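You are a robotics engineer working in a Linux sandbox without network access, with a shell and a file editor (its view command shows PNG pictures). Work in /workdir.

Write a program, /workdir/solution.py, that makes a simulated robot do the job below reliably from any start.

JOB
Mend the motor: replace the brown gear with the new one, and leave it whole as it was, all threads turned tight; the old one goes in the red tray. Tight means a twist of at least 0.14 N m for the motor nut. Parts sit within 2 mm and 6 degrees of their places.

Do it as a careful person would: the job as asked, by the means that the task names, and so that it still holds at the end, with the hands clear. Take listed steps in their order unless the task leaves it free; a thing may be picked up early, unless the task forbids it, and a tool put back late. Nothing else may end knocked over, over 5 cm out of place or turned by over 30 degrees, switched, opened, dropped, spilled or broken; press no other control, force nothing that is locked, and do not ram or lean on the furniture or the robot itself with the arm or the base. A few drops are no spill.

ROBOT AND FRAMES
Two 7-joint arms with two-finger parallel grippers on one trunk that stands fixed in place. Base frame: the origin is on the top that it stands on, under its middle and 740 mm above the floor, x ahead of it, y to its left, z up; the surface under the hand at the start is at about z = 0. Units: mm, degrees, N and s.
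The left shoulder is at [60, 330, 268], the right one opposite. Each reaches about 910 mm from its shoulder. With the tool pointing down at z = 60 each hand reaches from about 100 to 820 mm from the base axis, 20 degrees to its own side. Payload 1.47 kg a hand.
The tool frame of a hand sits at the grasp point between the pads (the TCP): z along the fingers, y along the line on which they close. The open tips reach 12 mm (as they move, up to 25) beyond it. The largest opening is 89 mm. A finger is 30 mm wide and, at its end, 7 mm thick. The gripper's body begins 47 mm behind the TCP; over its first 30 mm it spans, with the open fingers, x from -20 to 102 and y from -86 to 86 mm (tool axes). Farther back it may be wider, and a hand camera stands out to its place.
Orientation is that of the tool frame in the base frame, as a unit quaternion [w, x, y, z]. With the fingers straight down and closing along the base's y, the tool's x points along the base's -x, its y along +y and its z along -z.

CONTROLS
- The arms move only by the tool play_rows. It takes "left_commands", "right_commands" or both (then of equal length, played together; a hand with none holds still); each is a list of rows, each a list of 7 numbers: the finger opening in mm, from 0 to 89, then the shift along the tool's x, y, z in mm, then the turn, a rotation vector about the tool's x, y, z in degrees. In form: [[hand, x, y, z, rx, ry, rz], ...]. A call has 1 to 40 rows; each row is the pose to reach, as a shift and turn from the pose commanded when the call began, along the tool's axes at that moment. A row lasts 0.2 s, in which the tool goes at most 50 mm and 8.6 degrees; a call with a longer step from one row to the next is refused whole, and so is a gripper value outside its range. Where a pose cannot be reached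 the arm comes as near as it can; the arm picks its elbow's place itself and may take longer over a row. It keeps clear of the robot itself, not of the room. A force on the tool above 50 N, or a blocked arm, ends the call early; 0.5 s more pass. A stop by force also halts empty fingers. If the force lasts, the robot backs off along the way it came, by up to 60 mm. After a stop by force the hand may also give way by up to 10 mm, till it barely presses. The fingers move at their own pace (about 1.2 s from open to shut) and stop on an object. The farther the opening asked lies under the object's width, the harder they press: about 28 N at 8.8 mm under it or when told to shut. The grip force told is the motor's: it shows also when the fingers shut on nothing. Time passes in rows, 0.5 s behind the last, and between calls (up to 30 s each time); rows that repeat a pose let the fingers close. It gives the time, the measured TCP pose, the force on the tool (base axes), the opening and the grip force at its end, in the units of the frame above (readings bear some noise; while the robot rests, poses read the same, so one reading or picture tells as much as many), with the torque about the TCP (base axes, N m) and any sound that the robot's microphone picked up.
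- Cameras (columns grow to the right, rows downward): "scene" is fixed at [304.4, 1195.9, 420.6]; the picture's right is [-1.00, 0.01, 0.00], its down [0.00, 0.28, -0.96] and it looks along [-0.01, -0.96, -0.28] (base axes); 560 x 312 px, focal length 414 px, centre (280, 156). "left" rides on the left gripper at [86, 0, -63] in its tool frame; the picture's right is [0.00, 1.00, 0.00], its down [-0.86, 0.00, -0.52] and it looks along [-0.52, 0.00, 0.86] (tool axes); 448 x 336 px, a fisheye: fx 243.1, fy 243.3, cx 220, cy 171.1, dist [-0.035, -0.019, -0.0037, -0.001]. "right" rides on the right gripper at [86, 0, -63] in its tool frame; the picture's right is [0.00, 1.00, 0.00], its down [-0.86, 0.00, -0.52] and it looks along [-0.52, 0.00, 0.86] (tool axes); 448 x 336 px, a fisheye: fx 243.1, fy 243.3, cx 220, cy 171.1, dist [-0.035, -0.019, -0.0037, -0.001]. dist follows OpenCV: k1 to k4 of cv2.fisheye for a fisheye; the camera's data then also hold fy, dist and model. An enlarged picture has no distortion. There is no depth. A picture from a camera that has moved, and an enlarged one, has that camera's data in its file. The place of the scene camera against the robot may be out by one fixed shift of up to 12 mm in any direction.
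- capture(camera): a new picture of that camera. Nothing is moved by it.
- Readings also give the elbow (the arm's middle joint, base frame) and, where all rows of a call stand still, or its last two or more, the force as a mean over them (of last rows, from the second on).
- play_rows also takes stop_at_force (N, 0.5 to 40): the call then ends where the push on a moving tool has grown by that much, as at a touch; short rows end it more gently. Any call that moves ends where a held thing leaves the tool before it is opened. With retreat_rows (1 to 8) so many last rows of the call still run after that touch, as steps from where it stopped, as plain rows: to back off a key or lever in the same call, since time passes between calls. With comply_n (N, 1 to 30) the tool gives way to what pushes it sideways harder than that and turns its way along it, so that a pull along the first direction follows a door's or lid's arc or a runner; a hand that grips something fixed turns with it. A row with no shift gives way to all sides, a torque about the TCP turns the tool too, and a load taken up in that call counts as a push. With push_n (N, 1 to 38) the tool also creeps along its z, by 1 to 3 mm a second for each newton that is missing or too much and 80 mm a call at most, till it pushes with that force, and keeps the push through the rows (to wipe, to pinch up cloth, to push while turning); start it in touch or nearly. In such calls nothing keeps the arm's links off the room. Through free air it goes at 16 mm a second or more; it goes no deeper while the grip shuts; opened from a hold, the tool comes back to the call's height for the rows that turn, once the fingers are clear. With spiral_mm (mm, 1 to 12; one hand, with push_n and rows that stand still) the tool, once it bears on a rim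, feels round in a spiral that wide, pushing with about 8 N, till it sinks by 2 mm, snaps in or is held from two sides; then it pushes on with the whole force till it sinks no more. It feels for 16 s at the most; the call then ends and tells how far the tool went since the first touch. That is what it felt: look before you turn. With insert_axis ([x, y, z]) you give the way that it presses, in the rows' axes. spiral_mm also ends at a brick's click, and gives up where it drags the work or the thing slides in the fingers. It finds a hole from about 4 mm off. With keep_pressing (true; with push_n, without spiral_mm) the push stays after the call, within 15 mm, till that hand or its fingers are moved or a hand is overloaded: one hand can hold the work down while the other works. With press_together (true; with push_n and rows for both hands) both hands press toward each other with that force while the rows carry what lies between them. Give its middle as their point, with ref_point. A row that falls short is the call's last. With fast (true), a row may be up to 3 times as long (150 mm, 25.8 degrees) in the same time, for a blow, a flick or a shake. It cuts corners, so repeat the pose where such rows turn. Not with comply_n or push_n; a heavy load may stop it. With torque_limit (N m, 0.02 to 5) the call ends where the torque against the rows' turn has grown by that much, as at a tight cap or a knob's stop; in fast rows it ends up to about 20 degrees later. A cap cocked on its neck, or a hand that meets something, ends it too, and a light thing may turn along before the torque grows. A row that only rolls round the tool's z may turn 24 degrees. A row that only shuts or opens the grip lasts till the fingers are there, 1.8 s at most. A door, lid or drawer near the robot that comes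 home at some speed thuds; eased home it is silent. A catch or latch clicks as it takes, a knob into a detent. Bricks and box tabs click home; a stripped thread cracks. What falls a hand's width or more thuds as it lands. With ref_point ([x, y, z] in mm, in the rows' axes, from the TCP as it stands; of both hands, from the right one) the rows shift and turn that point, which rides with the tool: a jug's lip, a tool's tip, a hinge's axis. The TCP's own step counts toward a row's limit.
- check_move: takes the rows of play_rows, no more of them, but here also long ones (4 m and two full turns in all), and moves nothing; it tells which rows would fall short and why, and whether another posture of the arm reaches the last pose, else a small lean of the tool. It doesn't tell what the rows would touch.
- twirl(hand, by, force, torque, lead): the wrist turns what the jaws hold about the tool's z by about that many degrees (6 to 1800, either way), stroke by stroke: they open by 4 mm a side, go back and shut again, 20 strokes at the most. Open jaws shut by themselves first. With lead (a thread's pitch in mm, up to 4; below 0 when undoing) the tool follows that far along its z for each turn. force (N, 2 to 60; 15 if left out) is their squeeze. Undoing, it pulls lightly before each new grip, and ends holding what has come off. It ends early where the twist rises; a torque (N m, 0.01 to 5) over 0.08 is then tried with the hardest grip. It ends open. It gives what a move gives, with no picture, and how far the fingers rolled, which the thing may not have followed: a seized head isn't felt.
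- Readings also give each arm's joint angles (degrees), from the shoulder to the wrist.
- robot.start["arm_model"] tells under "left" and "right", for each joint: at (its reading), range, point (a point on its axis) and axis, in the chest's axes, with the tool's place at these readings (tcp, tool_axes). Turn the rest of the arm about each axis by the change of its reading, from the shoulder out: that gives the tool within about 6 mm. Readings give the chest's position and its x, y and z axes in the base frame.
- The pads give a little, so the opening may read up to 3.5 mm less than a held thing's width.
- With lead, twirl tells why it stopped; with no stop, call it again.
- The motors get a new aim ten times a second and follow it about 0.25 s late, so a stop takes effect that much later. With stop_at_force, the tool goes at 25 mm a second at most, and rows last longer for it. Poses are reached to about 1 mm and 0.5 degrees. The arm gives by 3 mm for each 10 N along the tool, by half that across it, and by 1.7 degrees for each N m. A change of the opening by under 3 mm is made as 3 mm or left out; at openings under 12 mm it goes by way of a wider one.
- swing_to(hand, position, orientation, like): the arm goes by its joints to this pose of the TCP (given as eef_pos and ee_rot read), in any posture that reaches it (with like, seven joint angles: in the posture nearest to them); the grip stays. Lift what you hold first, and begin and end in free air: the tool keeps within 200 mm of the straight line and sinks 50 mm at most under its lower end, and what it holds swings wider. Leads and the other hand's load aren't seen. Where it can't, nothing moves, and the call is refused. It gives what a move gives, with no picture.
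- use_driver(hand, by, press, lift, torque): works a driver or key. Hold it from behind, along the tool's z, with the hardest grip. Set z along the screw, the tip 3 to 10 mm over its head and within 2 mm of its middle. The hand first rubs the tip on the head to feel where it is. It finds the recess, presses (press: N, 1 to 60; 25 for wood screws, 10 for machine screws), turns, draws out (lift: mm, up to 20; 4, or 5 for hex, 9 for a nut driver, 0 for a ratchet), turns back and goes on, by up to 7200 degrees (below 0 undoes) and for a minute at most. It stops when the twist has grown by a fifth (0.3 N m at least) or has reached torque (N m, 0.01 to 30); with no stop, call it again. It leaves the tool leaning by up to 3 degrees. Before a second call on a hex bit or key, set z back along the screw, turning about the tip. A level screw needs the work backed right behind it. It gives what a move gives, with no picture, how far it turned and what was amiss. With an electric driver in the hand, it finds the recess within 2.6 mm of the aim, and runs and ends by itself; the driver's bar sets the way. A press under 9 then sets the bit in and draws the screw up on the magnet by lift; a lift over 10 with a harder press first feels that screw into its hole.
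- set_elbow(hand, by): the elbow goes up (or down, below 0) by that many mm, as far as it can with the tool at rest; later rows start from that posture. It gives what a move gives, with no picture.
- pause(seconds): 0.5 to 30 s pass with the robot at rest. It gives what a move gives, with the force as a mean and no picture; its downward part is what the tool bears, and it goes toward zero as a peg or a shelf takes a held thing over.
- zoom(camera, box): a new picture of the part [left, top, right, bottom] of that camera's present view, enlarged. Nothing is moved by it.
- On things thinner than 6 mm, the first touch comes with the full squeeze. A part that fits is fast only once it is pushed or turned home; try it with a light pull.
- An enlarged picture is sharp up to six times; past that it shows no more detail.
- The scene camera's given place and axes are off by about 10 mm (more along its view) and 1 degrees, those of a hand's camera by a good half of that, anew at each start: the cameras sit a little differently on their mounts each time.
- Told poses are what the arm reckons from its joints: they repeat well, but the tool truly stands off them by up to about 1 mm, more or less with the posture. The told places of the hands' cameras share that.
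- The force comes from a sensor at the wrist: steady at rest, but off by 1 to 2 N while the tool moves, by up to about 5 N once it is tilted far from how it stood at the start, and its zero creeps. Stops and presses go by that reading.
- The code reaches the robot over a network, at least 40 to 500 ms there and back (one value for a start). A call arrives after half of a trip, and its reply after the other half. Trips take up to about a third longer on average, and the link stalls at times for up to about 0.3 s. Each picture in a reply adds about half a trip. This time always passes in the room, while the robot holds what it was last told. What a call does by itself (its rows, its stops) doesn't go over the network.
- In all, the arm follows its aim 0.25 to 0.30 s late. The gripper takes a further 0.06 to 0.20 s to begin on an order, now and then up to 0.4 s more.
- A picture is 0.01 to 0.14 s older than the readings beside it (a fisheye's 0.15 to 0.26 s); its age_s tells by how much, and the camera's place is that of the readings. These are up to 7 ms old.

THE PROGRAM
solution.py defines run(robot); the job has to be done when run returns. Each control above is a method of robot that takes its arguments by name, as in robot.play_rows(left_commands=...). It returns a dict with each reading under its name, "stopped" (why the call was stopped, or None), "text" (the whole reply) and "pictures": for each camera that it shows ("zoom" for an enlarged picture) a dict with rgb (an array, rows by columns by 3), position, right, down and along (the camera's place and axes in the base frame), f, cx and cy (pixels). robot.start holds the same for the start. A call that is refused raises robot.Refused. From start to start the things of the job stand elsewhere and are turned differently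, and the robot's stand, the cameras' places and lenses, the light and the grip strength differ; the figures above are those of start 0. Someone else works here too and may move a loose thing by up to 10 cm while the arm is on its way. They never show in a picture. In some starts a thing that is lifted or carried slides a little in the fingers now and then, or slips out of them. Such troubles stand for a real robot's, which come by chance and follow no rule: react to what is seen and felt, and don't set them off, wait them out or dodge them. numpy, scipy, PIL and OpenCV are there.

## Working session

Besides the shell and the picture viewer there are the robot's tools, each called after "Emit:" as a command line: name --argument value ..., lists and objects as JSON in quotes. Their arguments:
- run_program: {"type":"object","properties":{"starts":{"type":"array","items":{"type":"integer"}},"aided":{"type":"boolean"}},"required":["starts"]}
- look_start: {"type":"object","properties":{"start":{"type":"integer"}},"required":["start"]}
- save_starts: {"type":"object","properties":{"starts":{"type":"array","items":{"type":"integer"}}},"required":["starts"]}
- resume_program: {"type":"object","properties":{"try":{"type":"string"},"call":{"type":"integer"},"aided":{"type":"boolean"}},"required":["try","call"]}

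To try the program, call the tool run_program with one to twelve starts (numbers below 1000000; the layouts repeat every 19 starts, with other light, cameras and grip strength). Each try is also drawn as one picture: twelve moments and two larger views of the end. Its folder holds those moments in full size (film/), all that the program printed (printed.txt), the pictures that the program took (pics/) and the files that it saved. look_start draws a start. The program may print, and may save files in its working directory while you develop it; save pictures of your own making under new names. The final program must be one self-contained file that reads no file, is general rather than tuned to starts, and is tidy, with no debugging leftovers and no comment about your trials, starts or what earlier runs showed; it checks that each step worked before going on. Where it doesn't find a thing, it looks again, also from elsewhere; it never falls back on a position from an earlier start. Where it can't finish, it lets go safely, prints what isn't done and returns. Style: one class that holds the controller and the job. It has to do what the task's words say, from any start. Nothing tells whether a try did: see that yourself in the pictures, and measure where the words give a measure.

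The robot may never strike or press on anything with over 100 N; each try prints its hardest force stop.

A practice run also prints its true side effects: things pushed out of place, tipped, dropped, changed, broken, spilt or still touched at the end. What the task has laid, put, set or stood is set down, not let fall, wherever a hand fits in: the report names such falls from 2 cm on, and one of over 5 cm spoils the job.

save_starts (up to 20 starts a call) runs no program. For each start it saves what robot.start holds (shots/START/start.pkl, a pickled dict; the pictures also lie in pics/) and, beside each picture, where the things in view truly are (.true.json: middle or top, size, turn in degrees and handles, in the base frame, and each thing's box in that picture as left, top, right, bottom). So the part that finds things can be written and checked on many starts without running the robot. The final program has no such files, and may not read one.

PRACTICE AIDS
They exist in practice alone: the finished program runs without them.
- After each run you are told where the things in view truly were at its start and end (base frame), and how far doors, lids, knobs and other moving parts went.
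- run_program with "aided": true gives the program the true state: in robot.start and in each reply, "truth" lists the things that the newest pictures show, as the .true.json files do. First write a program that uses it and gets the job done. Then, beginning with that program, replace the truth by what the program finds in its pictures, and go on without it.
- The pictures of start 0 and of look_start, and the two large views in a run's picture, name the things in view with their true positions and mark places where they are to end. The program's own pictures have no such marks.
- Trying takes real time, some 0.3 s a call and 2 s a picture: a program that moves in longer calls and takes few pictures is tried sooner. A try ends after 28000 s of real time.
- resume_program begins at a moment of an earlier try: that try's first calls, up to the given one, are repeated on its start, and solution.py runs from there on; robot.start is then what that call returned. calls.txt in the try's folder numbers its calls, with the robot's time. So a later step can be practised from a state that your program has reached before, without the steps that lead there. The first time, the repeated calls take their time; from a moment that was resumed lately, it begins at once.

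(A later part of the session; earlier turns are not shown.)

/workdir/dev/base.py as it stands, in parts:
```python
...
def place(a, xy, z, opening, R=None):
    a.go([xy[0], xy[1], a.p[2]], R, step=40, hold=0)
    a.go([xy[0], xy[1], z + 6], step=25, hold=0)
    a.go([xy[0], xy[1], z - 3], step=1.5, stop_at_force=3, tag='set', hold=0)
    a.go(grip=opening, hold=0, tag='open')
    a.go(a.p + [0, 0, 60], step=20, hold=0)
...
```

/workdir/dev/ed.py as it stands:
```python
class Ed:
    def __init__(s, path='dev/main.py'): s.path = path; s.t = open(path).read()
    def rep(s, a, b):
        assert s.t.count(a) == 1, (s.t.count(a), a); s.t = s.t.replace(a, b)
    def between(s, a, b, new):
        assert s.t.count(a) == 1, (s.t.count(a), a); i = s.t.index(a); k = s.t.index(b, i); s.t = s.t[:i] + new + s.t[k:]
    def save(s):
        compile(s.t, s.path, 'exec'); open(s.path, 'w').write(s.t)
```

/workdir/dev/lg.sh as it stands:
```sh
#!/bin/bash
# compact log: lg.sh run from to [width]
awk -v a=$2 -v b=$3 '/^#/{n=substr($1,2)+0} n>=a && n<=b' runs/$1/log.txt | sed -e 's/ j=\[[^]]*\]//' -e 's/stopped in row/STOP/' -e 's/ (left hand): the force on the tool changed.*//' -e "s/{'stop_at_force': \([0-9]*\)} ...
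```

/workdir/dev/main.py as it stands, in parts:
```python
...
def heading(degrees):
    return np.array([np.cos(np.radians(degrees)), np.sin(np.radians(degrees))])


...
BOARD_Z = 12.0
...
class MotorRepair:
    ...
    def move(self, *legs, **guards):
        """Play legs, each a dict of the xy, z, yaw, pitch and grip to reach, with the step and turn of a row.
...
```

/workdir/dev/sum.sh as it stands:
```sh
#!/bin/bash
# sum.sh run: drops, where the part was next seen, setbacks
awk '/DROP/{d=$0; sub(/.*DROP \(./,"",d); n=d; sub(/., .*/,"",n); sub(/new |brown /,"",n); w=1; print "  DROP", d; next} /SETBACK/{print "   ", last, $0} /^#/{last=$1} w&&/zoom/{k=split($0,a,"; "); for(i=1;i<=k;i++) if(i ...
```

Emit:
run_program --starts '[2,6,7,11,12,13,14,15]' --aided true

```text
start 2: the program ran to its end; ended at 935 s after 407 calls; force stops 0; side effects: none; picture: runs/034_start2/film.png
truly, at the start (base frame, mm): gear middle [416.0, 426.0, 26.0], turned -135.0 degrees; motor shell middle [227.0, 190.0, 83.0], turned -135.0 degrees; red axle washer middle [227.0, 190.0, 124.0], turned -135.0 degrees; motor nut middle [227.0, 190.0, 134.0], turned -135.0 degrees; red tray top [504.0, 479.0, 16.0], turned -135.0 degrees; hub motor leaflet middle [435.0, 57.0, 133.0], turned -135.0 degrees; red tray middle [504.0, 479.0, 24.0], turned -135.0 degrees; motor core middle [227.0, 190.0, 74.0], turned -135.0 degrees
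truly, at the end (base frame, mm): motor shell middle [228.0, 190.0, 83.0], turned -135.0 degrees; red axle washer middle [227.0, 190.0, 124.0], turned -134.0 degrees; motor nut middle [227.0, 190.0, 134.0], turned 89.0 degrees; brown gear middle [504.0, 480.0, 22.0], turned -130.0 degrees; red tray top [504.0, 479.0, 16.0], turned -135.0 degrees; red tray middle [504.0, 479.0, 24.0], turned -135.0 degrees; motor parts board middle [373.0, 291.0, 10.0], turned -135.0 degrees
(drop) Setback: the nut slipped out of the fingers
(drop) Setback: the bearing slipped out of the fingers
(drop) Setback: the brown gear slipped out of the fingers
(drop) Setback: the brown gear slipped out of the fingers
(drop) Setback: the bearing slipped out of the fingers
(drop) Setback: the nut slipped out of the fingers
Setback: the nut had to be laid flat
The motor is mended.

start 6: the program ran to its end; ended at 757 s after 404 calls; force stops 0; side effects: none; picture: runs/034_start6/film.png
truly, at the start (base frame, mm): gear middle [451.0, 532.0, 26.0], turned -135.0 degrees; motor shell middle [262.0, 296.0, 83.0], turned -135.0 degrees; red axle washer middle [262.0, 296.0, 124.0], turned -135.0 degrees; motor nut middle [262.0, 296.0, 134.0], turned -135.0 degrees; red tray top [539.0, 585.0, 16.0], turned -135.0 degrees; hub motor leaflet middle [486.0, 171.0, 133.0], turned -135.0 degrees; motor parts board middle [409.0, 398.0, 10.0], turned -135.0 degrees; motor core middle [262.0, 296.0, 74.0], turned -135.0 degrees; red tray middle [539.0, 585.0, 24.0], turned -135.0 degrees
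truly, at the end (base frame, mm): motor shell middle [263.0, 297.0, 83.0], turned -135.0 degrees; red axle washer middle [263.0, 297.0, 124.0], turned -133.0 degrees; motor nut middle [263.0, 296.0, 134.0], turned -61.0 degrees; brown gear middle [539.0, 585.0, 22.0], turned -135.0 degrees; red tray top [539.0, 585.0, 16.0], turned -135.0 degrees; red tray middle [539.0, 585.0, 24.0], turned -135.0 degrees; motor parts board middle [409.0, 398.0, 10.0], turned -135.0 degrees; purple plug middle [775.0, 413.0, 6.0], turned 45.0 degrees; purple plug middle [805.0, 443.0, 6.0], turned 45.0 degrees; red plug middle [730.0, 368.0, 6.0], turned 45.0 degrees; blue plug middle [850.0, 488.0, 6.0], turned 45.0 degrees
(drop) Setback: the washer slipped out of the fingers
(drop) Setback: the new gear slipped out of the fingers
Setback: the new gear has shifted in the fingers
(drop) Setback: the retainer slipped out of the fingers
(drop) Setback: the bearing slipped out of the fingers
(drop) Setback: the nut slipped out of the fingers
Setback: the nut had to be laid flat
The motor is mended.

start 7: the program ran to its end; ended at 739 s after 347 calls; force stops 0; side effects: none; picture: runs/034_start7/film.png
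truly, at the start (base frame, mm): gear middle [451.0, 532.0, 26.0], turned -135.0 degrees; motor shell middle [262.0, 296.0, 83.0], turned -135.0 degrees; red axle washer middle [262.0, 296.0, 124.0], turned -135.0 degrees; motor nut middle [262.0, 296.0, 134.0], turned -135.0 degrees; red tray top [539.0, 585.0, 16.0], turned -135.0 degrees; motor parts board middle [409.0, 398.0, 10.0], turned -135.0 degrees; hub motor leaflet middle [471.0, 155.0, 133.0], turned -135.0 degrees; red tray middle [539.0, 585.0, 24.0], turned -135.0 degrees; motor core middle [262.0, 296.0, 74.0], turned -135.0 degrees
truly, at the end (base frame, mm): motor shell middle [263.0, 296.0, 83.0], turned -135.0 degrees; red axle washer middle [263.0, 296.0, 124.0], turned -134.0 degrees; motor nut middle [262.0, 296.0, 134.0], turned 59.0 degrees; brown gear middle [540.0, 585.0, 22.0], turned -135.0 degrees; red tray top [539.0, 585.0, 16.0], turned -135.0 degrees; red tray middle [539.0, 585.0, 24.0], turned -135.0 degrees; motor parts board middle [409.0, 397.0, 10.0], turned -135.0 degrees
(drop) Setback: the nut slipped out of the fingers
(drop) Setback: the bearing slipped out of the fingers
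(drop) Setback: the retainer slipped out of the fingers
(drop) Setback: the new gear slipped out of the fingers
(drop) Setback: the retainer slipped out of the fingers
(drop) Setback: the bearing slipped out of the fingers
The motor is mended.

start 11: the program ran to its end; ended at 759 s after 356 calls; force stops 0; side effects: none; picture: runs/034_start11/film.png
truly, at the start (base frame, mm): gear middle [416.0, 426.0, 26.0], turned -135.0 degrees; motor shell middle [227.0, 190.0, 83.0], turned -135.0 degrees; red axle washer middle [227.0, 190.0, 124.0], turned -135.0 degrees; motor nut middle [227.0, 190.0, 134.0], turned -135.0 degrees; red tray top [504.0, 479.0, 16.0], turned -135.0 degrees; hub motor leaflet middle [437.0, 47.0, 133.0], turned -135.0 degrees; motor core middle [227.0, 190.0, 74.0], turned -135.0 degrees; red tray middle [504.0, 479.0, 24.0], turned -135.0 degrees
truly, at the end (base frame, mm): motor shell middle [227.0, 190.0, 83.0], turned -135.0 degrees; red axle washer middle [228.0, 190.0, 124.0], turned 179.0 degrees; motor nut middle [227.0, 190.0, 134.0], turned 30.0 degrees; brown gear middle [505.0, 479.0, 22.0], turned -135.0 degrees; red tray top [504.0, 479.0, 16.0], turned -135.0 degrees; red tray middle [504.0, 479.0, 24.0], turned -135.0 degrees; motor parts board middle [373.0, 291.0, 10.0], turned -135.0 degrees; purple plug middle [740.0, 307.0, 6.0], turned 45.0 degrees; purple plug middle [769.0, 337.0, 6.0], turned 45.0 degrees; red plug middle [694.0, 262.0, 6.0], turned 45.0 degrees; blue plug middle [815.0, 382.0, 6.0], turned 45.0 degrees
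(drop) Setback: the retainer slipped out of the fingers
(drop) Setback: the bearing slipped out of the fingers
(drop) Setback: the washer slipped out of the fingers
Setback: the washer could not be gripped
(drop) Setback: the nut slipped out of the fingers
The motor is mended.

start 12: the program ran to its end; ended at 245 s after 144 calls; force stops 0; side effects: none; picture: runs/034_start12/film.png
truly, at the start (base frame, mm): gear middle [416.0, 497.0, 26.0], turned -135.0 degrees; motor shell middle [227.0, 261.0, 83.0], turned -135.0 degrees; red axle washer middle [227.0, 261.0, 124.0], turned -135.0 degrees; motor nut middle [227.0, 261.0, 134.0], turned -135.0 degrees; red tray top [504.0, 550.0, 16.0], turned -135.0 degrees; hub motor leaflet middle [400.0, 86.0, 133.0], turned -136.0 degrees; motor parts board middle [373.0, 362.0, 10.0], turned -135.0 degrees; red tray middle [504.0, 550.0, 24.0], turned -135.0 degrees; motor core middle [227.0, 261.0, 74.0], turned -135.0 degrees
truly, at the end (base frame, mm): gear middle [416.0, 496.0, 26.0], turned -135.0 degrees; motor shell middle [227.0, 261.0, 83.0], turned -135.0 degrees; red axle washer middle [227.0, 261.0, 125.0], turned -135.0 degrees; motor nut middle [682.0, 266.0, 8.0], turned 22.0 degrees; red tray top [504.0, 550.0, 16.0], turned -135.0 degrees; motor parts board middle [373.0, 362.0, 10.0], turned -135.0 degrees; motor core middle [227.0, 261.0, 74.0], turned -135.0 degrees; red tray middle [504.0, 550.0, 24.0], turned -135.0 degrees
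(drop) Setback: the nut slipped out of the fingers
Setback: the nut was not found
FAILED KeyError('gave up') 144

start 13: the program ran to its end; ended at 883 s after 481 calls; force stops 0; side effects: none; picture: runs/034_start13/film.png
truly, at the start (base frame, mm): gear middle [451.0, 532.0, 26.0], turned -135.0 degrees; motor shell middle [262.0, 296.0, 83.0], turned -135.0 degrees; red axle washer middle [262.0, 296.0, 124.0], turned -135.0 degrees; motor nut middle [262.0, 296.0, 134.0], turned -135.0 degrees; red tray top [539.0, 585.0, 16.0], turned -135.0 degrees; hub motor leaflet middle [476.0, 167.0, 133.0], turned -136.0 degrees; motor core middle [262.0, 296.0, 74.0], turned -135.0 degrees; motor parts board middle [409.0, 398.0, 10.0], turned -135.0 degrees
truly, at the end (base frame, mm): motor shell middle [262.0, 296.0, 83.0], turned -135.0 degrees; red axle washer middle [263.0, 296.0, 124.0], turned 104.0 degrees; motor nut middle [262.0, 296.0, 134.0], turned 0.0 degrees; brown gear middle [549.0, 588.0, 22.0], turned -135.0 degrees; red tray top [548.0, 589.0, 16.0], turned -135.0 degrees; red tray middle [548.0, 589.0, 24.0], turned -135.0 degrees; motor parts board middle [409.0, 398.0, 10.0], turned -135.0 degrees
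(drop) Setback: the washer slipped out of the fingers
Setback: the washer could not be gripped
Setback: the washer could not be gripped
Setback: the washer slipped out of the fingers
(drop) Setback: the new gear slipped out of the fingers
Setback: the new gear has shifted in the fingers
(drop) Setback: the new gear slipped out of the fingers
(drop) Setback: the bearing slipped out of the fingers
(drop) Setback: the washer slipped out of the fingers
(drop) Setback: the nut slipped out of the fingers
Setback: the nut slipped out of the fingers
The motor is mended.

start 14: the program ran to its end; ended at 818 s after 374 calls; force stops 0; side effects: none; picture: runs/034_start14/film.png
truly, at the start (base frame, mm): gear middle [416.0, 426.0, 26.0], turned -135.0 degrees; motor shell middle [227.0, 190.0, 83.0], turned -135.0 degrees; red axle washer middle [227.0, 190.0, 124.0], turned -135.0 degrees; motor nut middle [227.0, 190.0, 134.0], turned -135.0 degrees; red tray top [504.0, 479.0, 16.0], turned -135.0 degrees; hub motor leaflet middle [438.0, 44.0, 133.0], turned -136.0 degrees; motor parts board middle [373.0, 291.0, 10.0], turned -135.0 degrees; motor core middle [227.0, 190.0, 74.0], turned -135.0 degrees; red tray middle [504.0, 479.0, 24.0], turned -135.0 degrees
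truly, at the end (base frame, mm): motor shell middle [227.0, 189.0, 83.0], turned -135.0 degrees; red axle washer middle [227.0, 189.0, 124.0], turned -136.0 degrees; motor nut middle [227.0, 190.0, 134.0], turned 28.0 degrees; brown gear middle [504.0, 477.0, 22.0], turned -165.0 degrees; red tray top [504.0, 479.0, 16.0], turned -135.0 degrees; red tray middle [504.0, 479.0, 24.0], turned -135.0 degrees; motor parts board middle [373.0, 291.0, 10.0], turned -135.0 degrees
(drop) Setback: the nut slipped out of the fingers
(drop) Setback: the retainer slipped out of the fingers
(drop) Setback: the brown gear slipped out of the fingers
(drop) Setback: the brown gear slipped out of the fingers
(drop) Setback: the retainer slipped out of the fingers
(drop) Setback: the bearing slipped out of the fingers
(drop) Setback: the nut slipped out of the fingers
The motor is mended.

start 15: the program ran to its end; ended at 709 s after 365 calls; force stops 0; side effects: none; picture: runs/034_start15/film.png
truly, at the start (base frame, mm): gear middle [451.0, 532.0, 26.0], turned -135.0 degrees; motor shell middle [262.0, 296.0, 83.0], turned -135.0 degrees; red axle washer middle [262.0, 296.0, 124.0], turned -135.0 degrees; motor nut middle [262.0, 296.0, 134.0], turned -135.0 degrees; red tray top [540.0, 585.0, 16.0], turned -135.0 degrees; motor parts board middle [409.0, 397.0, 10.0], turned -135.0 degrees; red tray middle [540.0, 585.0, 24.0], turned -135.0 degrees; hub motor leaflet middle [459.0, 140.0, 133.0], turned -135.0 degrees; motor core middle [262.0, 296.0, 74.0], turned -135.0 degrees
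truly, at the end (base frame, mm): gear middle [242.0, 316.0, 81.0], turned 120.0 degrees; blue gear retainer middle [259.0, 291.0, 94.0], turned -15.0 degrees; axle bearing middle [261.0, 297.0, 105.0], turned -167.0 degrees; motor shell middle [261.0, 298.0, 83.0], turned -135.0 degrees; red axle washer middle [238.0, 46.0, 3.0], turned -23.0 degrees; motor nut middle [402.0, 404.0, 20.0], turned 17.0 degrees; brown gear middle [539.0, 585.0, 22.0], turned -135.0 degrees; red tray top [539.0, 585.0, 16.0], turned -135.0 degrees; motor core middle [261.0, 297.0, 74.0], turned -135.0 degrees; motor parts board middle [407.0, 398.0, 10.0], turned -135.0 degrees
(drop) Setback: the new gear slipped out of the fingers
Setback: the new gear had to be laid flat
Setback: the retainer could not be gripped
Setback: the retainer could not be gripped
(drop) Setback: the retainer slipped out of the fingers
(drop) Setback: the bearing slipped out of the fingers
Setback: the washer slipped out of the fingers
Setback: the washer was not found
FAILED KeyError('gave up') 365
```

```bash
cd /workdir; for s in 12 15 13; do echo "== $s"; dev/sum.sh 034_start$s; done; echo; dev/lg.sh 034_start12 44 144 170 | grep -v "fit \|play p" | head -70
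```

```text
== 12
 DROP nut', True_) row 1/13
 seen #47 motor nut [682.0, 266.0, 8.0] y22.0 t0
 #144 the nut was not found
 #144 self.note('SETBACK', str(setback))
 #144 if what[0] == 'SETBACK' and (tap.setbacks > job.limit or 'not found' in what[1]): raise KeyError('gave up')
== 15
 DROP new gear', False_) row 9/16
 seen #147 gear [283.0, 398.0, 25.0] y-86.0 t24
 #164 the new gear had to be laid flat
 #189 the retainer could not be gripped
 #194 the retainer could not be gripped
 DROP retainer', False_) row 8/14
 seen #210 blue gear retainer [419.0, 360.0, 19.0] y-44.0 t0
 DROP bearing', False_) row 6/14
 seen #243 axle bearing [409.0, 369.0, 16.0] y-126.0 t0
 #365 the washer was not found
 #365 self.note('SETBACK', str(setback))
 #365 if what[0] == 'SETBACK' and (tap.setbacks > job.limit or 'not found' in what[1]): raise KeyError('gave up')
== 13
 DROP washer', True_) row 3/17
 seen #63 red axle washer [499.0, 449.0, 15.0] y-130.0 t180
 #75 the washer could not be gripped
 #82 the washer could not be gripped
 DROP new gear', False_) row 3/16
 seen #197 gear [425.0, 532.0, 22.0] y-131.0 t14
 #210 the new gear has shifted in the fingers
 DROP new gear', True_) row 8/15
 seen #214 gear [485.0, 553.0, 31.0] y-175.0 t54
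 seen #214 brown gear [541.0, 586.0, 22.0] y-135.0 t0
 DROP bearing', False_) row 2/14
 seen #296 axle bearing [445.0, 388.0, 16.0] y-132.0 t0
 DROP washer', False_) row 6/15
 seen #353 red axle washer [460.0, 408.0, 15.0] y104.0 t0
 DROP nut', False_) row 9/16
 seen #385 motor nut [306.0, 368.0, 22.0] y49.0 t90

 SETBACK the nut slipped out of the fingers
#47 zoom gear [416.0, 496.0, 26.0] y-135.0 t0; red axle washer [227.0, 261.0, 125.0] y-135.0 t0; motor nut [682.0, 266.0, 8.0] y22.0 t0
#49 t=130.6 swin {'position': [269.53140412350484, 285.694556704334, 340.0]} p=[269.2, 285.3, 340.0] y=-133.7 F=[0.2, -0.2, 0.5] Mz=0.01 w=28.1 
#51 zoom 
 search nut [297.11 314.67] [ 0.46 432.11 245.67 85. ] [ 0.36 295.91 263.67 85. ] [ 0.36 297.71 267.87 105. ] [ 0.36 290.51 249.27 35. ]
#52 zoom 
#53 zoom 
#54 zoom 
#55 t=137.4 swin {'position': [328.70875887227027, 369.03961248886696, 330.0]} p=[328.6, 369.4, 330.3] y=-133.7 F=[0.2, 0.0, 0.4] Mz=0.0 w=88.8 
#57 zoom 
 newcomers
#58 t=142.4 swin {'position': [420.0, 310.0, 400.0]} p=[420.4, 310.2, 400.1] y=-44.8 F=[0.0, 0.0, 0.7] Mz=0.01 w=88.8 
#60 zoom 
 search nut [250. 230.] [ 0.39 187.6 237.8 12. ] [ 0.38 359.8 168.2 35. ] [ 0.36 196. 243.2 35. ] [ 0.36 361. 179.6 60. ]
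#61 zoom 
#62 zoom 
#63 zoom 
#64 zoom 
 search nut [470. 450.] [ 0.49 416.6 501. 12. ] [ 0.48 415.4 494.4 35. ] [ 0.29 542.6 385.8 12. ] [ 0.27 581.6 426.6 12. ]
#65 zoom 
#66 zoom 
#67 zoom 
 search nut [470. 210.] [ 0.39 438.8 251.4 105. ]
#68 zoom 
#69 zoom 
 search nut [230. 470.] [ 0.24 225.2 335. 85. ] [ 0.23 135.8 356. 12. ] [ 0.22 127.4 368.6 12. ] [ 0.22 243.2 349.4 12. ]
#70 zoom 
#71 zoom 
#72 zoom 
#73 zoom 
 search nut [470. 680.] [ 0.22 503.6 609.8 12. ]
#74 zoom 
#75 zoom 
 search nut [690. 400.]
#76 t=164.2 swin {'position': [330.0, 250.0, 400.0]} p=[330.2, 249.6, 399.7] y=-135.3 F=[0.3, -0.1, 0.3] Mz=0.01 w=88.8 
#78 zoom 
 search nut [250. 230.] [ 0.35 170.2 279.8 105. ] [ 0.35 158.2 278.6 85. ] [ 0.34 223.6 258.8 105. ] [ 0.34 188.2 252.2 12. ]
#79 zoom 
#80 zoom 
#81 zoom 
#83 zoom 
#85 t=174.1 swin {'position': [330.0, 250.0, 400.0]} p=[331.0, 249.9, 399.9] y=-135.1 F=[0.1, 0.0, 0.3] Mz=0.0 w=29.0 
#87 zoom 
 search nut [470. 450.] [ 0.43 416.6 501.6 12. ] [ 0.37 415.4 491.4 35. ] [ 0.29 537.8 379.8 12. ] [ 0.28 581.6 424.8 12. ]
#88 zoom 
#89 zoom 
#90 zoom 
#91 zoom 
 search nut [470. 210.]
#92 zoom 
 search nut [230. 470.] [ 0.22 138.8 347. 12. ]
#93 zoom 
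#94 zoom 
 search nut [470. 680.] [ 0.29 503.6 609.2 12. ]
#95 zoom 
#96 zoom 
 search nut [690. 400.] [ 0.28 584.4 417.4 12. ] [ 0.26 572.4 405.4 12. ] [ 0.26 583.8 404.8 12. ] [ 0.26 573.6 409.6 35. ]
#97 zoom 
#98 zoom 
#99 zoom 
#100 t=192.7 swin {'position': [450.0, 450.0, 380.0]} p=[449.9, 450.3, 379.9] y=-135.0 F=[0.3, -0.2, 0.5] Mz=0.01 w=88.8 
#102 zoom 
 search nut [250. 230.] [ 0.34 360.4 173.6 35. ] [ 0.34 278.2 101.6 35. ] [ 0.33 244.6 350. 12. ] [ 0.33 258.4 357.2 35. ]
#103 zoom 
#104 zoom 
#105 zoom 
#106 zoom 
 search nut [470. 450.] [ 0.47 416. 493.2 35. ] [ 0.43 411.8 493.2 12. ] [ 0.3 545. 388.2 12. ]
#107 zoom 
#108 zoom 
```

View /workdir/runs/034_start12/film.png

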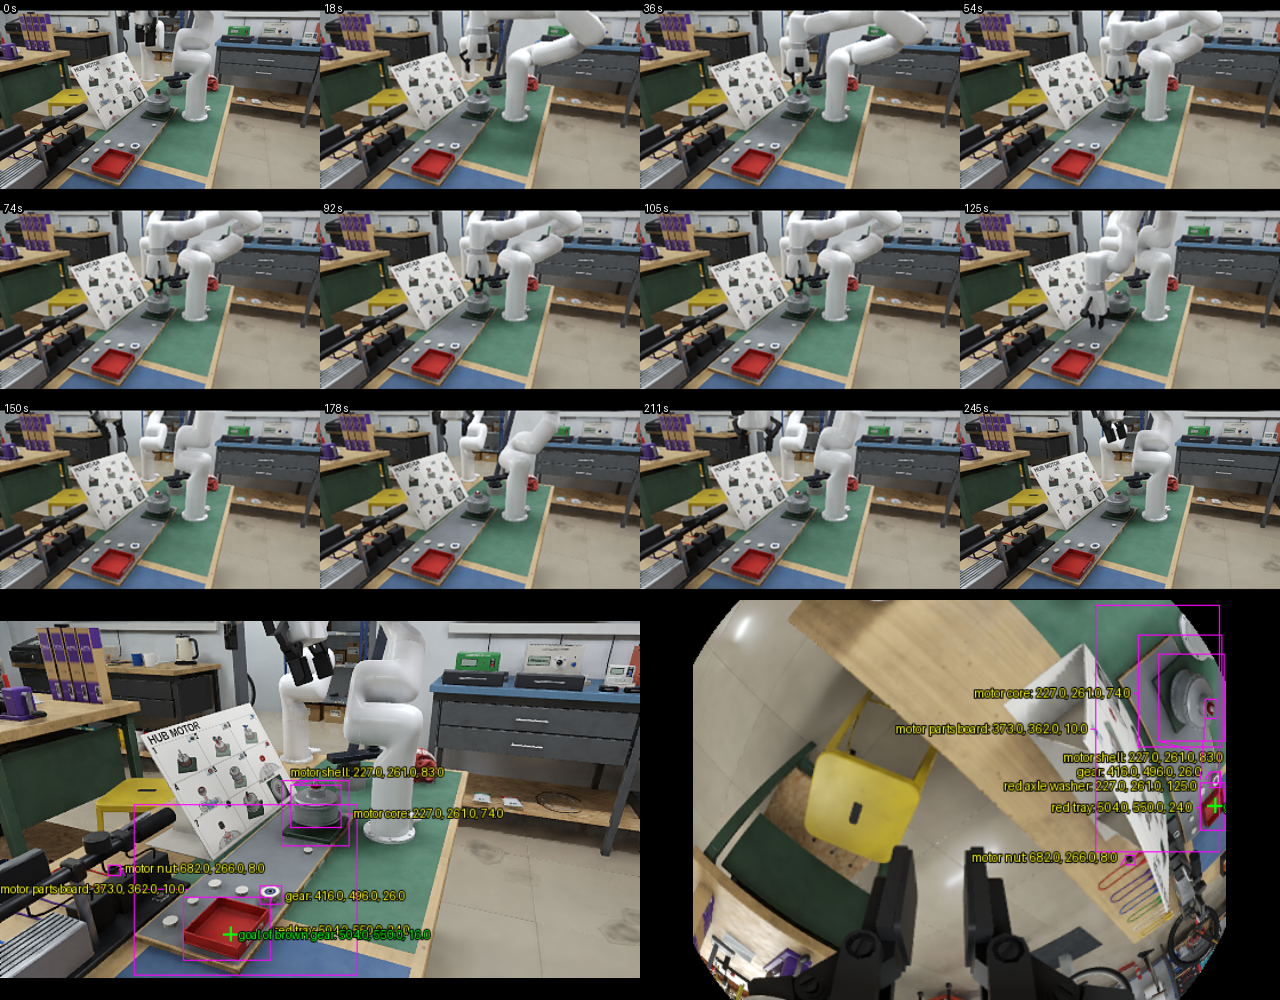

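View /workdir/runs/034_start15/film.png

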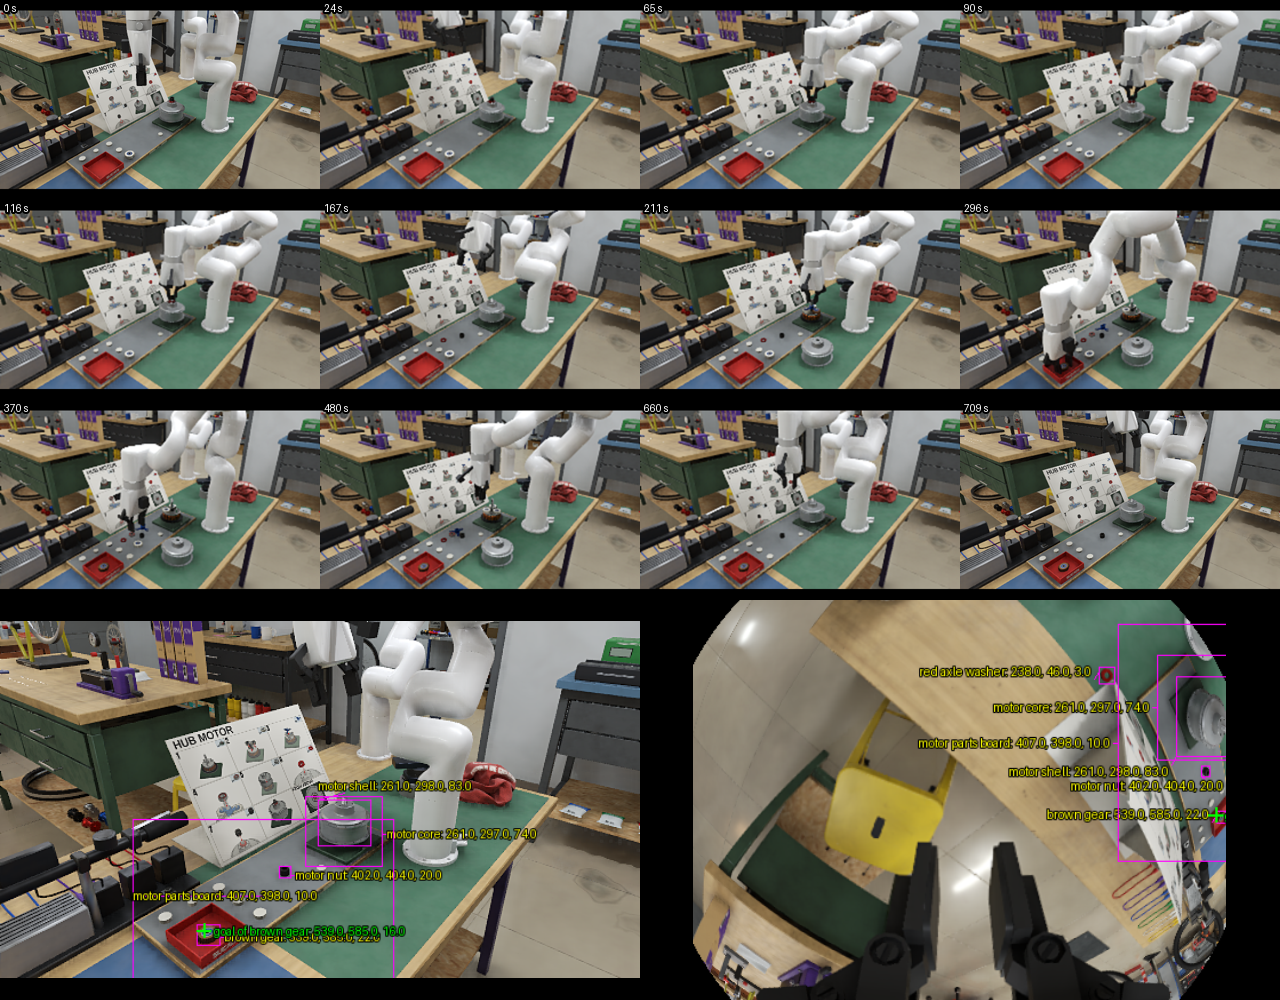

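```bash
cd /workdir && dev/lg.sh 034_start15 146 200 160 | grep -v "brownness"; echo; echo ==== 13; dev/lg.sh 034_start13 68 90 160
```

```text
#146 t=331.6 play p=[345.8, 423.6, 125.0] y=-164.9 F=[-0.6, 0.0, 0.0] Mz=0.0 w=47.2 
#147 zoom gear [283.0, 398.0, 25.0] y-86.0 t24
 fit new gear loose=0 share=0.00 [339.98 415.87 12. 0. 0. 0. ] [-6. -7.8 0. 0. 0. 0. ]
 fit new gear loose=1 share=0.00 [339.98 415.87 12. 0. 0. 0. ] [-6. -7.8 0. 0. 0. 0. ]
#148 t=333.5 play p=[345.7, 423.7, 240.5] y=-164.9 F=[0.1, 0.0, 0.0] Mz=0.01 w=47.2 
#149 t=335.4 swin {'position': [318.4324632157879, 394.6659972913333, 340.0]} p=[318.1, 394.8, 340.0] y=-133.8 F=[-0.4, 0.1, -0.4] Mz=0.0 w=47.2 
#150 t=337.3 play p=[318.0, 394.8, 339.5] y=-133.6 F=[-0.5, 0.5, -0.1] Mz=-0.02 w=88.8 
#151 zoom 
 search new gear [345.98 423.67] [ 0.51 282.38 397.87 12. ] [ 0.48 287.78 400.87 35. ] [ 0.27 420.98 345.67 12. ] [ 0.27 379.58 355.27 12. ]
#152 zoom 
 fit new gear loose=1 share=1.00 [282.25 399.56 18.92 0. 3.08 8.32] [-0.13 1.69 6.92 0. 3.08 8.32]
#153 zoom 
 fit new gear loose=1 share=1.00 [282.11 399.66 18.22 0. 3.24 8.17] [ -5.67 -1.21 -16.78 0. 3.24 8.17]
#154 t=341.0 play p=[282.4, 399.4, 176.9] y=-134.7 F=[-0.7, 0.2, 0.0] Mz=0.0 w=48.4 
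#155 zoom 
 fit new gear loose=0 share=0.60 [284.33 399.57 20. 0. 0. 0. ] [2.09 0.01 0. 0. 0. 0. ]
 fit new gear loose=1 share=1.00 [280.37 395.54 20.4 0. -17.98 17.64] [ -1.88 -4.02 0.4 0. -21.06 9.32]
#156 t=343.7 play p=[280.3, 395.3, 94.8] y=-134.7 F=[-0.6, 0.4, 0.0] Mz=0.0 w=53.6 
#157 t=346.7 play sf4 p=[280.3, 395.5, 48.3] y=-134.7 F=[-1.7, 0.0, 2.2] Mz=-0.05 w=53.6 STOP 11
#158 t=347.7 play p=[280.7, 395.6, 50.4] y=-134.7 F=[-0.4, 0.5, -0.4] Mz=-0.01 w=53.6 
#159 t=349.4 play p=[280.8, 395.5, 50.4] y=-134.7 F=[-0.1, -0.2, 0.2] Mz=0.0 w=38.4 
#160 t=351.2 play sf6 p=[280.2, 395.3, 70.7] y=-134.7 F=[-0.3, 0.0, -0.4] Mz=0.0 w=38.4 
#161 t=356.8 play p=[424.5, 480.6, 65.0] y=76.5 F=[-0.4, 0.0, -0.5] Mz=0.01 w=38.4 
#162 t=360.2 play sf10 p=[425.4, 479.9, 65.2] y=76.6 F=[-0.4, -0.5, 0.2] Mz=0.04 w=38.4 
#163 t=363.1 play sf3 p=[424.6, 480.2, 39.9] y=76.6 F=[-0.8, -0.7, 1.2] Mz=0.02 w=38.4 STOP 11
#164 t=365.4 play p=[425.0, 480.4, 84.7] y=76.7 F=[-0.2, -0.4, 0.1] Mz=0.01 w=47.2 
 SETBACK the new gear had to be laid flat
#165 t=369.8 play p=[422.5, 470.5, 125.0] y=135.3 F=[-0.5, 0.2, -0.1] Mz=0.0 w=47.2 
#166 zoom gear [420.0, 460.0, 18.0] y123.0 t0
 fit new gear loose=0 share=1.00 [419.57 460.42 12. 0. 0. 0. ] [-2.95 -9.86 0. 0. 0. 0. ]
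 fit new gear loose=1 share=1.00 [419.82 460.2 12.67 0. -0.01 0.04] [ -2.7 -10.08 0.67 0. -0.01 0.04]
#167 t=371.7 play p=[419.3, 460.8, 125.1] y=135.3 F=[-0.3, 0.0, -0.3] Mz=0.0 w=50.0 
#168 t=376.1 play sf5 p=[419.8, 460.3, 38.5] y=135.3 F=[-0.3, -0.1, 0.0] Mz=0.0 w=50.0 
#169 t=377.7 play p=[419.8, 460.4, 38.7] y=135.3 F=[-0.3, -0.1, 0.2] Mz=0.0 w=38.4 
#170 t=381.3 play p=[242.4, 315.5, 181.8] y=135.2 F=[0.1, 0.1, -0.5] Mz=0.0 w=38.4 
#171 zoom gear [243.0, 316.0, 161.0] y123.0 t0; gear [255.0, 270.0, 81.0] y-135.0 t0; gear [288.0, 303.0, 81.0] y-135.0 t0
 fit gear set loose=0 share=0.67 [261.42 295.97 75. 135.34 0. 0. ] [-0.09 -0.05 0. 0.07 0. 0. ]
#172 zoom 
 fit new gear loose=0 share=1.00 [241.92 315.5 155.1 0. 0. 0. ] [-0.35 -0.12 0. 0. 0. 0. ]
 fit new gear loose=1 share=1.00 [242.13 315.25 155.41 0. -0.07 0.1 ] [-0.14 -0.38 0.31 0. -0.07 0.1 ]
 offset [-0.34 0.34 26.7 ] [-0.18 0. 26.7 ] 0.0
#173 t=383.5 play p=[242.5, 315.5, 181.8] y=135.2 F=[-0.3, 0.2, -0.2] Mz=0.0 w=38.4 
#174 t=387.9 play sf10 p=[242.8, 315.0, 108.8] y=135.1 F=[1.2, -0.9, -2.1] Mz=-0.05 w=38.4 STOP 17
 lowered 7.1
#175 t=405.6 play {'push_n': 8, 'spiral_mm': 3} p=[240.6, 316.9, 99.4] y=138.8 F=[-0.7, -0.1, 1.0] Mz=0.0 w=38.4 left hand out of reach, approached as far as th
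#176 t=406.9 paus {'seconds': 0.5} p=[240.7, 317.0, 99.4] y=138.7 F=[-0.4, 0.3, 0.1] Mz=0.0 w=38.4 
 lowered -2.3
#177 t=408.6 play p=[240.9, 316.7, 144.6] y=138.7 F=[-0.3, 0.3, -0.3] Mz=0.0 w=47.2 
#178 t=410.0 play p=[242.2, 314.6, 136.8] y=138.7 F=[-0.2, 0.5, -0.2] Mz=0.0 w=22.4 
#179 t=412.6 play sf8 p=[243.2, 314.9, 112.1] y=138.7 F=[-0.6, -0.1, 0.5] Mz=-0.01 w=22.4 STOP 9
 proud new gear -0.12
#180 t=414.3 play p=[242.0, 315.0, 177.5] y=138.7 F=[-0.3, 0.2, -0.4] Mz=0.0 w=22.4 
#181 t=415.5 play p=[242.6, 314.6, 239.6] y=138.7 F=[-0.1, 0.0, 0.1] Mz=0.0 w=22.4 
#182 t=417.9 swin {'position': [364.09233916290725, 404.0309170173936, 330.0]} p=[364.5, 404.3, 330.1] y=-133.5 F=[-0.3, 0.5, -0.4] Mz=-0.03 w=22.4 
#183 t=420.0 play p=[364.0, 404.3, 330.0] y=-133.6 F=[-0.3, 0.5, -0.3] Mz=-0.03 w=88.4 
#184 zoom gear [242.0, 317.0, 81.0] y121.0 t0; gear [253.0, 271.0, 81.0] y-135.0 t0; gear [287.0, 304.0, 81.0] y-135.0 t0; blue gear retainer [392.0, 341.0, 19.
#185 t=422.6 play p=[397.5, 335.4, 176.6] y=-109.3 F=[-0.3, 0.2, -0.1] Mz=0.0 w=29.6 
#186 zoom 
 fit retainer loose=0 share=0.80 [ 396.27 336.81 12. -103.38 0. 0. ] [-1.59 0.79 0. -0.21 0. 0. ]
 fit retainer loose=1 share=0.82 [ 396.45 337.24 13.2 -103.45 0.49 0.08] [-1.42 1.22 1.2 -0.29 0.49 0.08]
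#187 t=424.6 play p=[396.6, 336.8, 176.8] y=-109.8 F=[-0.2, 0.1, -0.2] Mz=0.0 w=32.8 
#188 t=430.9 play sf5 p=[396.6, 336.9, 50.7] y=-109.8 F=[-0.2, 0.1, 1.0] Mz=0.0 w=32.8 STOP 27
#189 t=432.8 play p=[396.2, 336.6, 96.0] y=-109.8 F=[-0.3, 0.4, -0.2] Mz=0.0 w=28.8 
 SETBACK the retainer could not be gripped
#190 t=435.4 play p=[396.0, 336.9, 177.0] y=-64.6 F=[-0.5, 0.1, 0.0] Mz=0.0 w=28.8 
#191 zoom blue gear retainer [377.0, 367.0, 19.0] y-134.0 t0; motor core [261.0, 297.0, 74.0] y-135.0 t0
 fit retainer loose=0 share=0.35 [ 401.09 343.69 12. -163.94 0. 0. ] [ 4.82 6.88 0. -60.56 0. 0. ]
 fit retainer loose=1 share=0.38 [ 400.96 343.89 12.95 -164.11 -0.85 -0.03] [ 4.69 7.09 0.95 -60.73 -0.85 -0.03]
#192 t=437.7 play p=[401.5, 343.6, 177.0] y=-80.3 F=[-0.5, 0.1, 0.0] Mz=0.0 w=31.6 
#193 t=444.0 play sf5 p=[400.5, 343.8, 50.8] y=-80.3 F=[-0.8, 0.4, 1.4] Mz=0.0 w=32.0 STOP 27
#194 t=445.9 play p=[401.5, 343.6, 96.4] y=-80.3 F=[-0.4, 0.1, 0.2] Mz=-0.01 w=28.8 
 SETBACK the retainer could not be gripped
#195 t=448.5 play p=[400.8, 344.0, 176.7] y=-35.3 F=[-0.4, 0.1, -0.1] Mz=0.0 w=28.8 
#196 zoom blue gear retainer [378.0, 367.0, 19.0] y-134.0 t0
 fit retainer loose=0 share=0.35 [ 401.74 343.87 12. -163.86 0. 0. ] [0.65 0.19 0. 0.08 0. 0. ]
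 fit retainer loose=1 share=0.37 [ 401.47 344.06 13.12 -163.87 -0.43 -0.25] [ 0.38 0.37 1.12 0.07 -0.43 -0.25]
#197 t=450.3 play p=[400.7, 343.9, 240.2] y=-35.3 F=[-0.1, 0.2, -0.3] Mz=0.0 w=28.8 
#198 t=452.5 swin {'position': [373.54325999051764, 314.68255855152853, 340.0]} p=[373.5, 315.1, 340.2] y=-133.8 F=[-0.8, 0.1, -0.5] Mz=-0.02 w=28.8 
#199 t=454.6 play p=[373.3, 314.9, 340.1] y=-133.7 F=[-0.3, 0.4, -0.3] Mz=-0.01 w=88.8 
#200 zoom 
 search retainer [401.09 343.69] [ 0.81 381.89 361.69 12. ] [ 0.3 388.49 387.49 12. ] [ 0.3 401.09 343.09 12. ] [ 0.25 356.09 354.49 12. ]

==== 13
#68 zoom 
 fit washer loose=1 share=0.98 [ 499.02 451.41 5.74 -133.78 3.33 -2.43] [ 2.45 1.7 -6.26 0. 3.33 -2.43]
#69 t=154.8 play p=[498.7, 450.9, 125.0] y=-66.4 F=[0.1, 0.0, -0.1] Mz=0.01 w=32.8 
#70 zoom 
 fit washer loose=0 share=0.42 [ 499.6 444.96 5.74 -133.78 0. 0. ] [ 0.58 -6.45 0. 0. 0. 0. ]
 fit washer loose=1 share=0.91 [ 498.18 448.13 11.77 -133.78 -0.4 0.19] [-0.84 -3.28 6.02 0. -3.73 2.62]
#71 t=157.7 play p=[498.2, 447.8, 124.6] y=-21.2 F=[-0.3, -0.1, 0.0] Mz=0.0 w=32.8 
#72 zoom 
 fit washer loose=0 share=0.89 [ 498.55 448.31 12. -133.78 0. 0. ] [0.36 0.18 0. 0. 0. 0. ]
 fit washer loose=1 share=0.90 [ 499.05 448.11 10.96 -133.78 -0.52 -0.25] [ 0.86 -0.02 -1.04 0. -0.12 -0.44]
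#73 t=159.1 play p=[498.2, 447.8, 124.7] y=-21.2 F=[-0.2, 0.0, -0.1] Mz=0.0 w=35.6 
#74 t=163.5 play sf5 p=[499.2, 448.0, 41.2] y=-21.2 F=[0.3, -0.8, 0.0] Mz=0.01 w=35.6 STOP 18
#75 t=165.1 play p=[498.1, 447.9, 86.7] y=-21.1 F=[0.0, 0.1, -0.2] Mz=0.01 w=32.4 
 SETBACK the washer could not be gripped
#76 t=168.6 play p=[497.9, 447.9, 124.9] y=-111.2 F=[-0.1, -0.1, -0.2] Mz=0.0 w=32.4 
#77 zoom 
 fit washer loose=0 share=0.90 [ 498.36 448.91 12. -133.78 0. 0. ] [-0.19 0.59 0. 0. 0. 0. ]
 fit washer loose=1 share=0.89 [ 498.14 448.31 10.77 -133.78 -0.23 0.67] [-0.41 0. -1.23 0. -0.23 0.67]
#78 t=169.9 play p=[498.1, 449.1, 124.8] y=-111.2 F=[0.0, -0.4, -0.2] Mz=0.0 w=32.4 
#79 zoom 
 fit washer loose=0 share=0.90 [ 498.45 448.91 12. -133.78 0. 0. ] [0.09 0. 0. 0. 0. 0. ]
 fit washer loose=1 share=0.89 [ 498.21 448.25 10.65 -133.78 -0.35 0.8 ] [-0.15 -0.66 -1.35 0. -0.35 0.8 ]
#80 t=171.3 play p=[498.0, 449.1, 124.8] y=-111.2 F=[0.1, -0.1, -0.1] Mz=0.0 w=35.6 
#81 t=175.7 play sf5 p=[498.1, 449.7, 42.5] y=-111.1 F=[-1.1, 0.6, 1.1] Mz=0.02 w=35.2 STOP 18
#82 t=177.3 play p=[498.0, 448.5, 87.9] y=-111.1 F=[0.1, 0.3, -0.2] Mz=0.01 w=32.4 
 SETBACK the washer could not be gripped
#83 t=180.3 play p=[498.1, 448.7, 125.0] y=-66.4 F=[0.1, 0.2, -0.3] Mz=0.01 w=32.4 
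#84 zoom 
 fit washer loose=0 share=0.90 [ 498.3 448.35 12. -133.78 0. 0. ] [-0.15 -0.55 0. 0. 0. 0. ]
 fit washer loose=1 share=0.91 [ 498.43 448.04 11.35 -133.78 -0.49 0.17] [-0.02 -0.87 -0.65 0. -0.49 0.17]
#85 t=184.1 play p=[497.9, 448.4, 82.2] y=0.0 F=[0.1, 0.2, 0.1] Mz=0.0 w=40.4 
#86 t=187.0 play sf4 p=[498.7, 448.8, 35.8] y=0.0 F=[-0.5, 0.3, 0.9] Mz=0.0 w=40.4 STOP 12
#87 t=187.8 play p=[498.3, 448.7, 37.9] y=0.0 F=[0.3, 0.1, 0.2] Mz=0.01 w=40.4 
#88 t=189.2 play p=[498.3, 448.8, 38.0] y=0.0 F=[0.6, 0.0, 0.0] Mz=0.01 w=24.8 
#89 t=190.8 play sf6 p=[498.2, 448.4, 57.2] y=0.0 F=[0.3, 0.1, -0.1] Mz=0.0 w=24.8 
#90 t=193.4 play p=[498.6, 448.2, 175.1] y=-103.4 F=[-0.1, 0.1, -0.5] Mz=0.0 w=0.0 heard: thud | STOP 10 (left hand): the held thing left the tool; the commande
```

```bash
cd /workdir && cat > /tmp/e7.py <<'E'
import sys; sys.path.insert(0, 'dev')
from ed import Ed
e = Ed()
e.rep('''"""Heights: the board, what stands on it, the motor's foot and, to be safe, a steep slope beyond its far edge."""''',
      '''"""Heights: the board, what stands on it, the motor's foot, the tray and, to be safe, a steep slope beyond the far edge."""''')
e.rep('''        foot = 24 * (np.abs((xy - self.motor) @ np.c_[heading(self.home), heading(self.home + 90)]).max(axis=2) < 68)
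''', '''        squares = [24 * (np.abs((xy - at) @ np.c_[heading(yaw), heading(yaw + 90)]).max(axis=2) < half)
                   for at, yaw, half in ((self.motor, self.home, 68), (self.tray[:2], self.tray[2], 52))]
''')
e.rep("np.max([heights, foot, slope], axis=0)", "np.max([heights, *squares, slope], axis=0)")
e.rep("        self.held = None            # the part in the fingers,", "        self.fallen = set()         # those that slipped and have not been set down since\n        self.held = None            # the part in the fingers,")
e.rep("            self.move(dict(grip=part['width'] + 9))\n            raise RuntimeError(f'the {name} slipped", "            self.fallen.add(name)\n            self.move(dict(grip=part['width'] + 9))\n            raise RuntimeError(f'the {name} slipped")
e.rep("        self.lying[name][2] = place[2]\n", "        self.lying[name][2] = place[2]\n        self.fallen.discard(name)\n")
e.rep('''            if np.linalg.norm(pose[:2] - goal[:2]) < 25 and pose[2] < BOARD_Z + 12:
''', '''            if np.linalg.norm(pose[:2] - goal[:2]) < 25 and pose[2] < BOARD_Z + 12 and 'brown gear' not in self.fallen:
''')
e.rep('''"""See that a part lies in its parking place or in the tray, and bring it there if it does not."""''',
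      '''"""See that a part lies in its parking place or has been set down in the tray; if not, put it there."""''')
e.save()
E
python3 /tmp/e7.py && cat dev/main.py dev/hook.py > solution.py && python3 -c "import solution"
```

```text
(no output)
```

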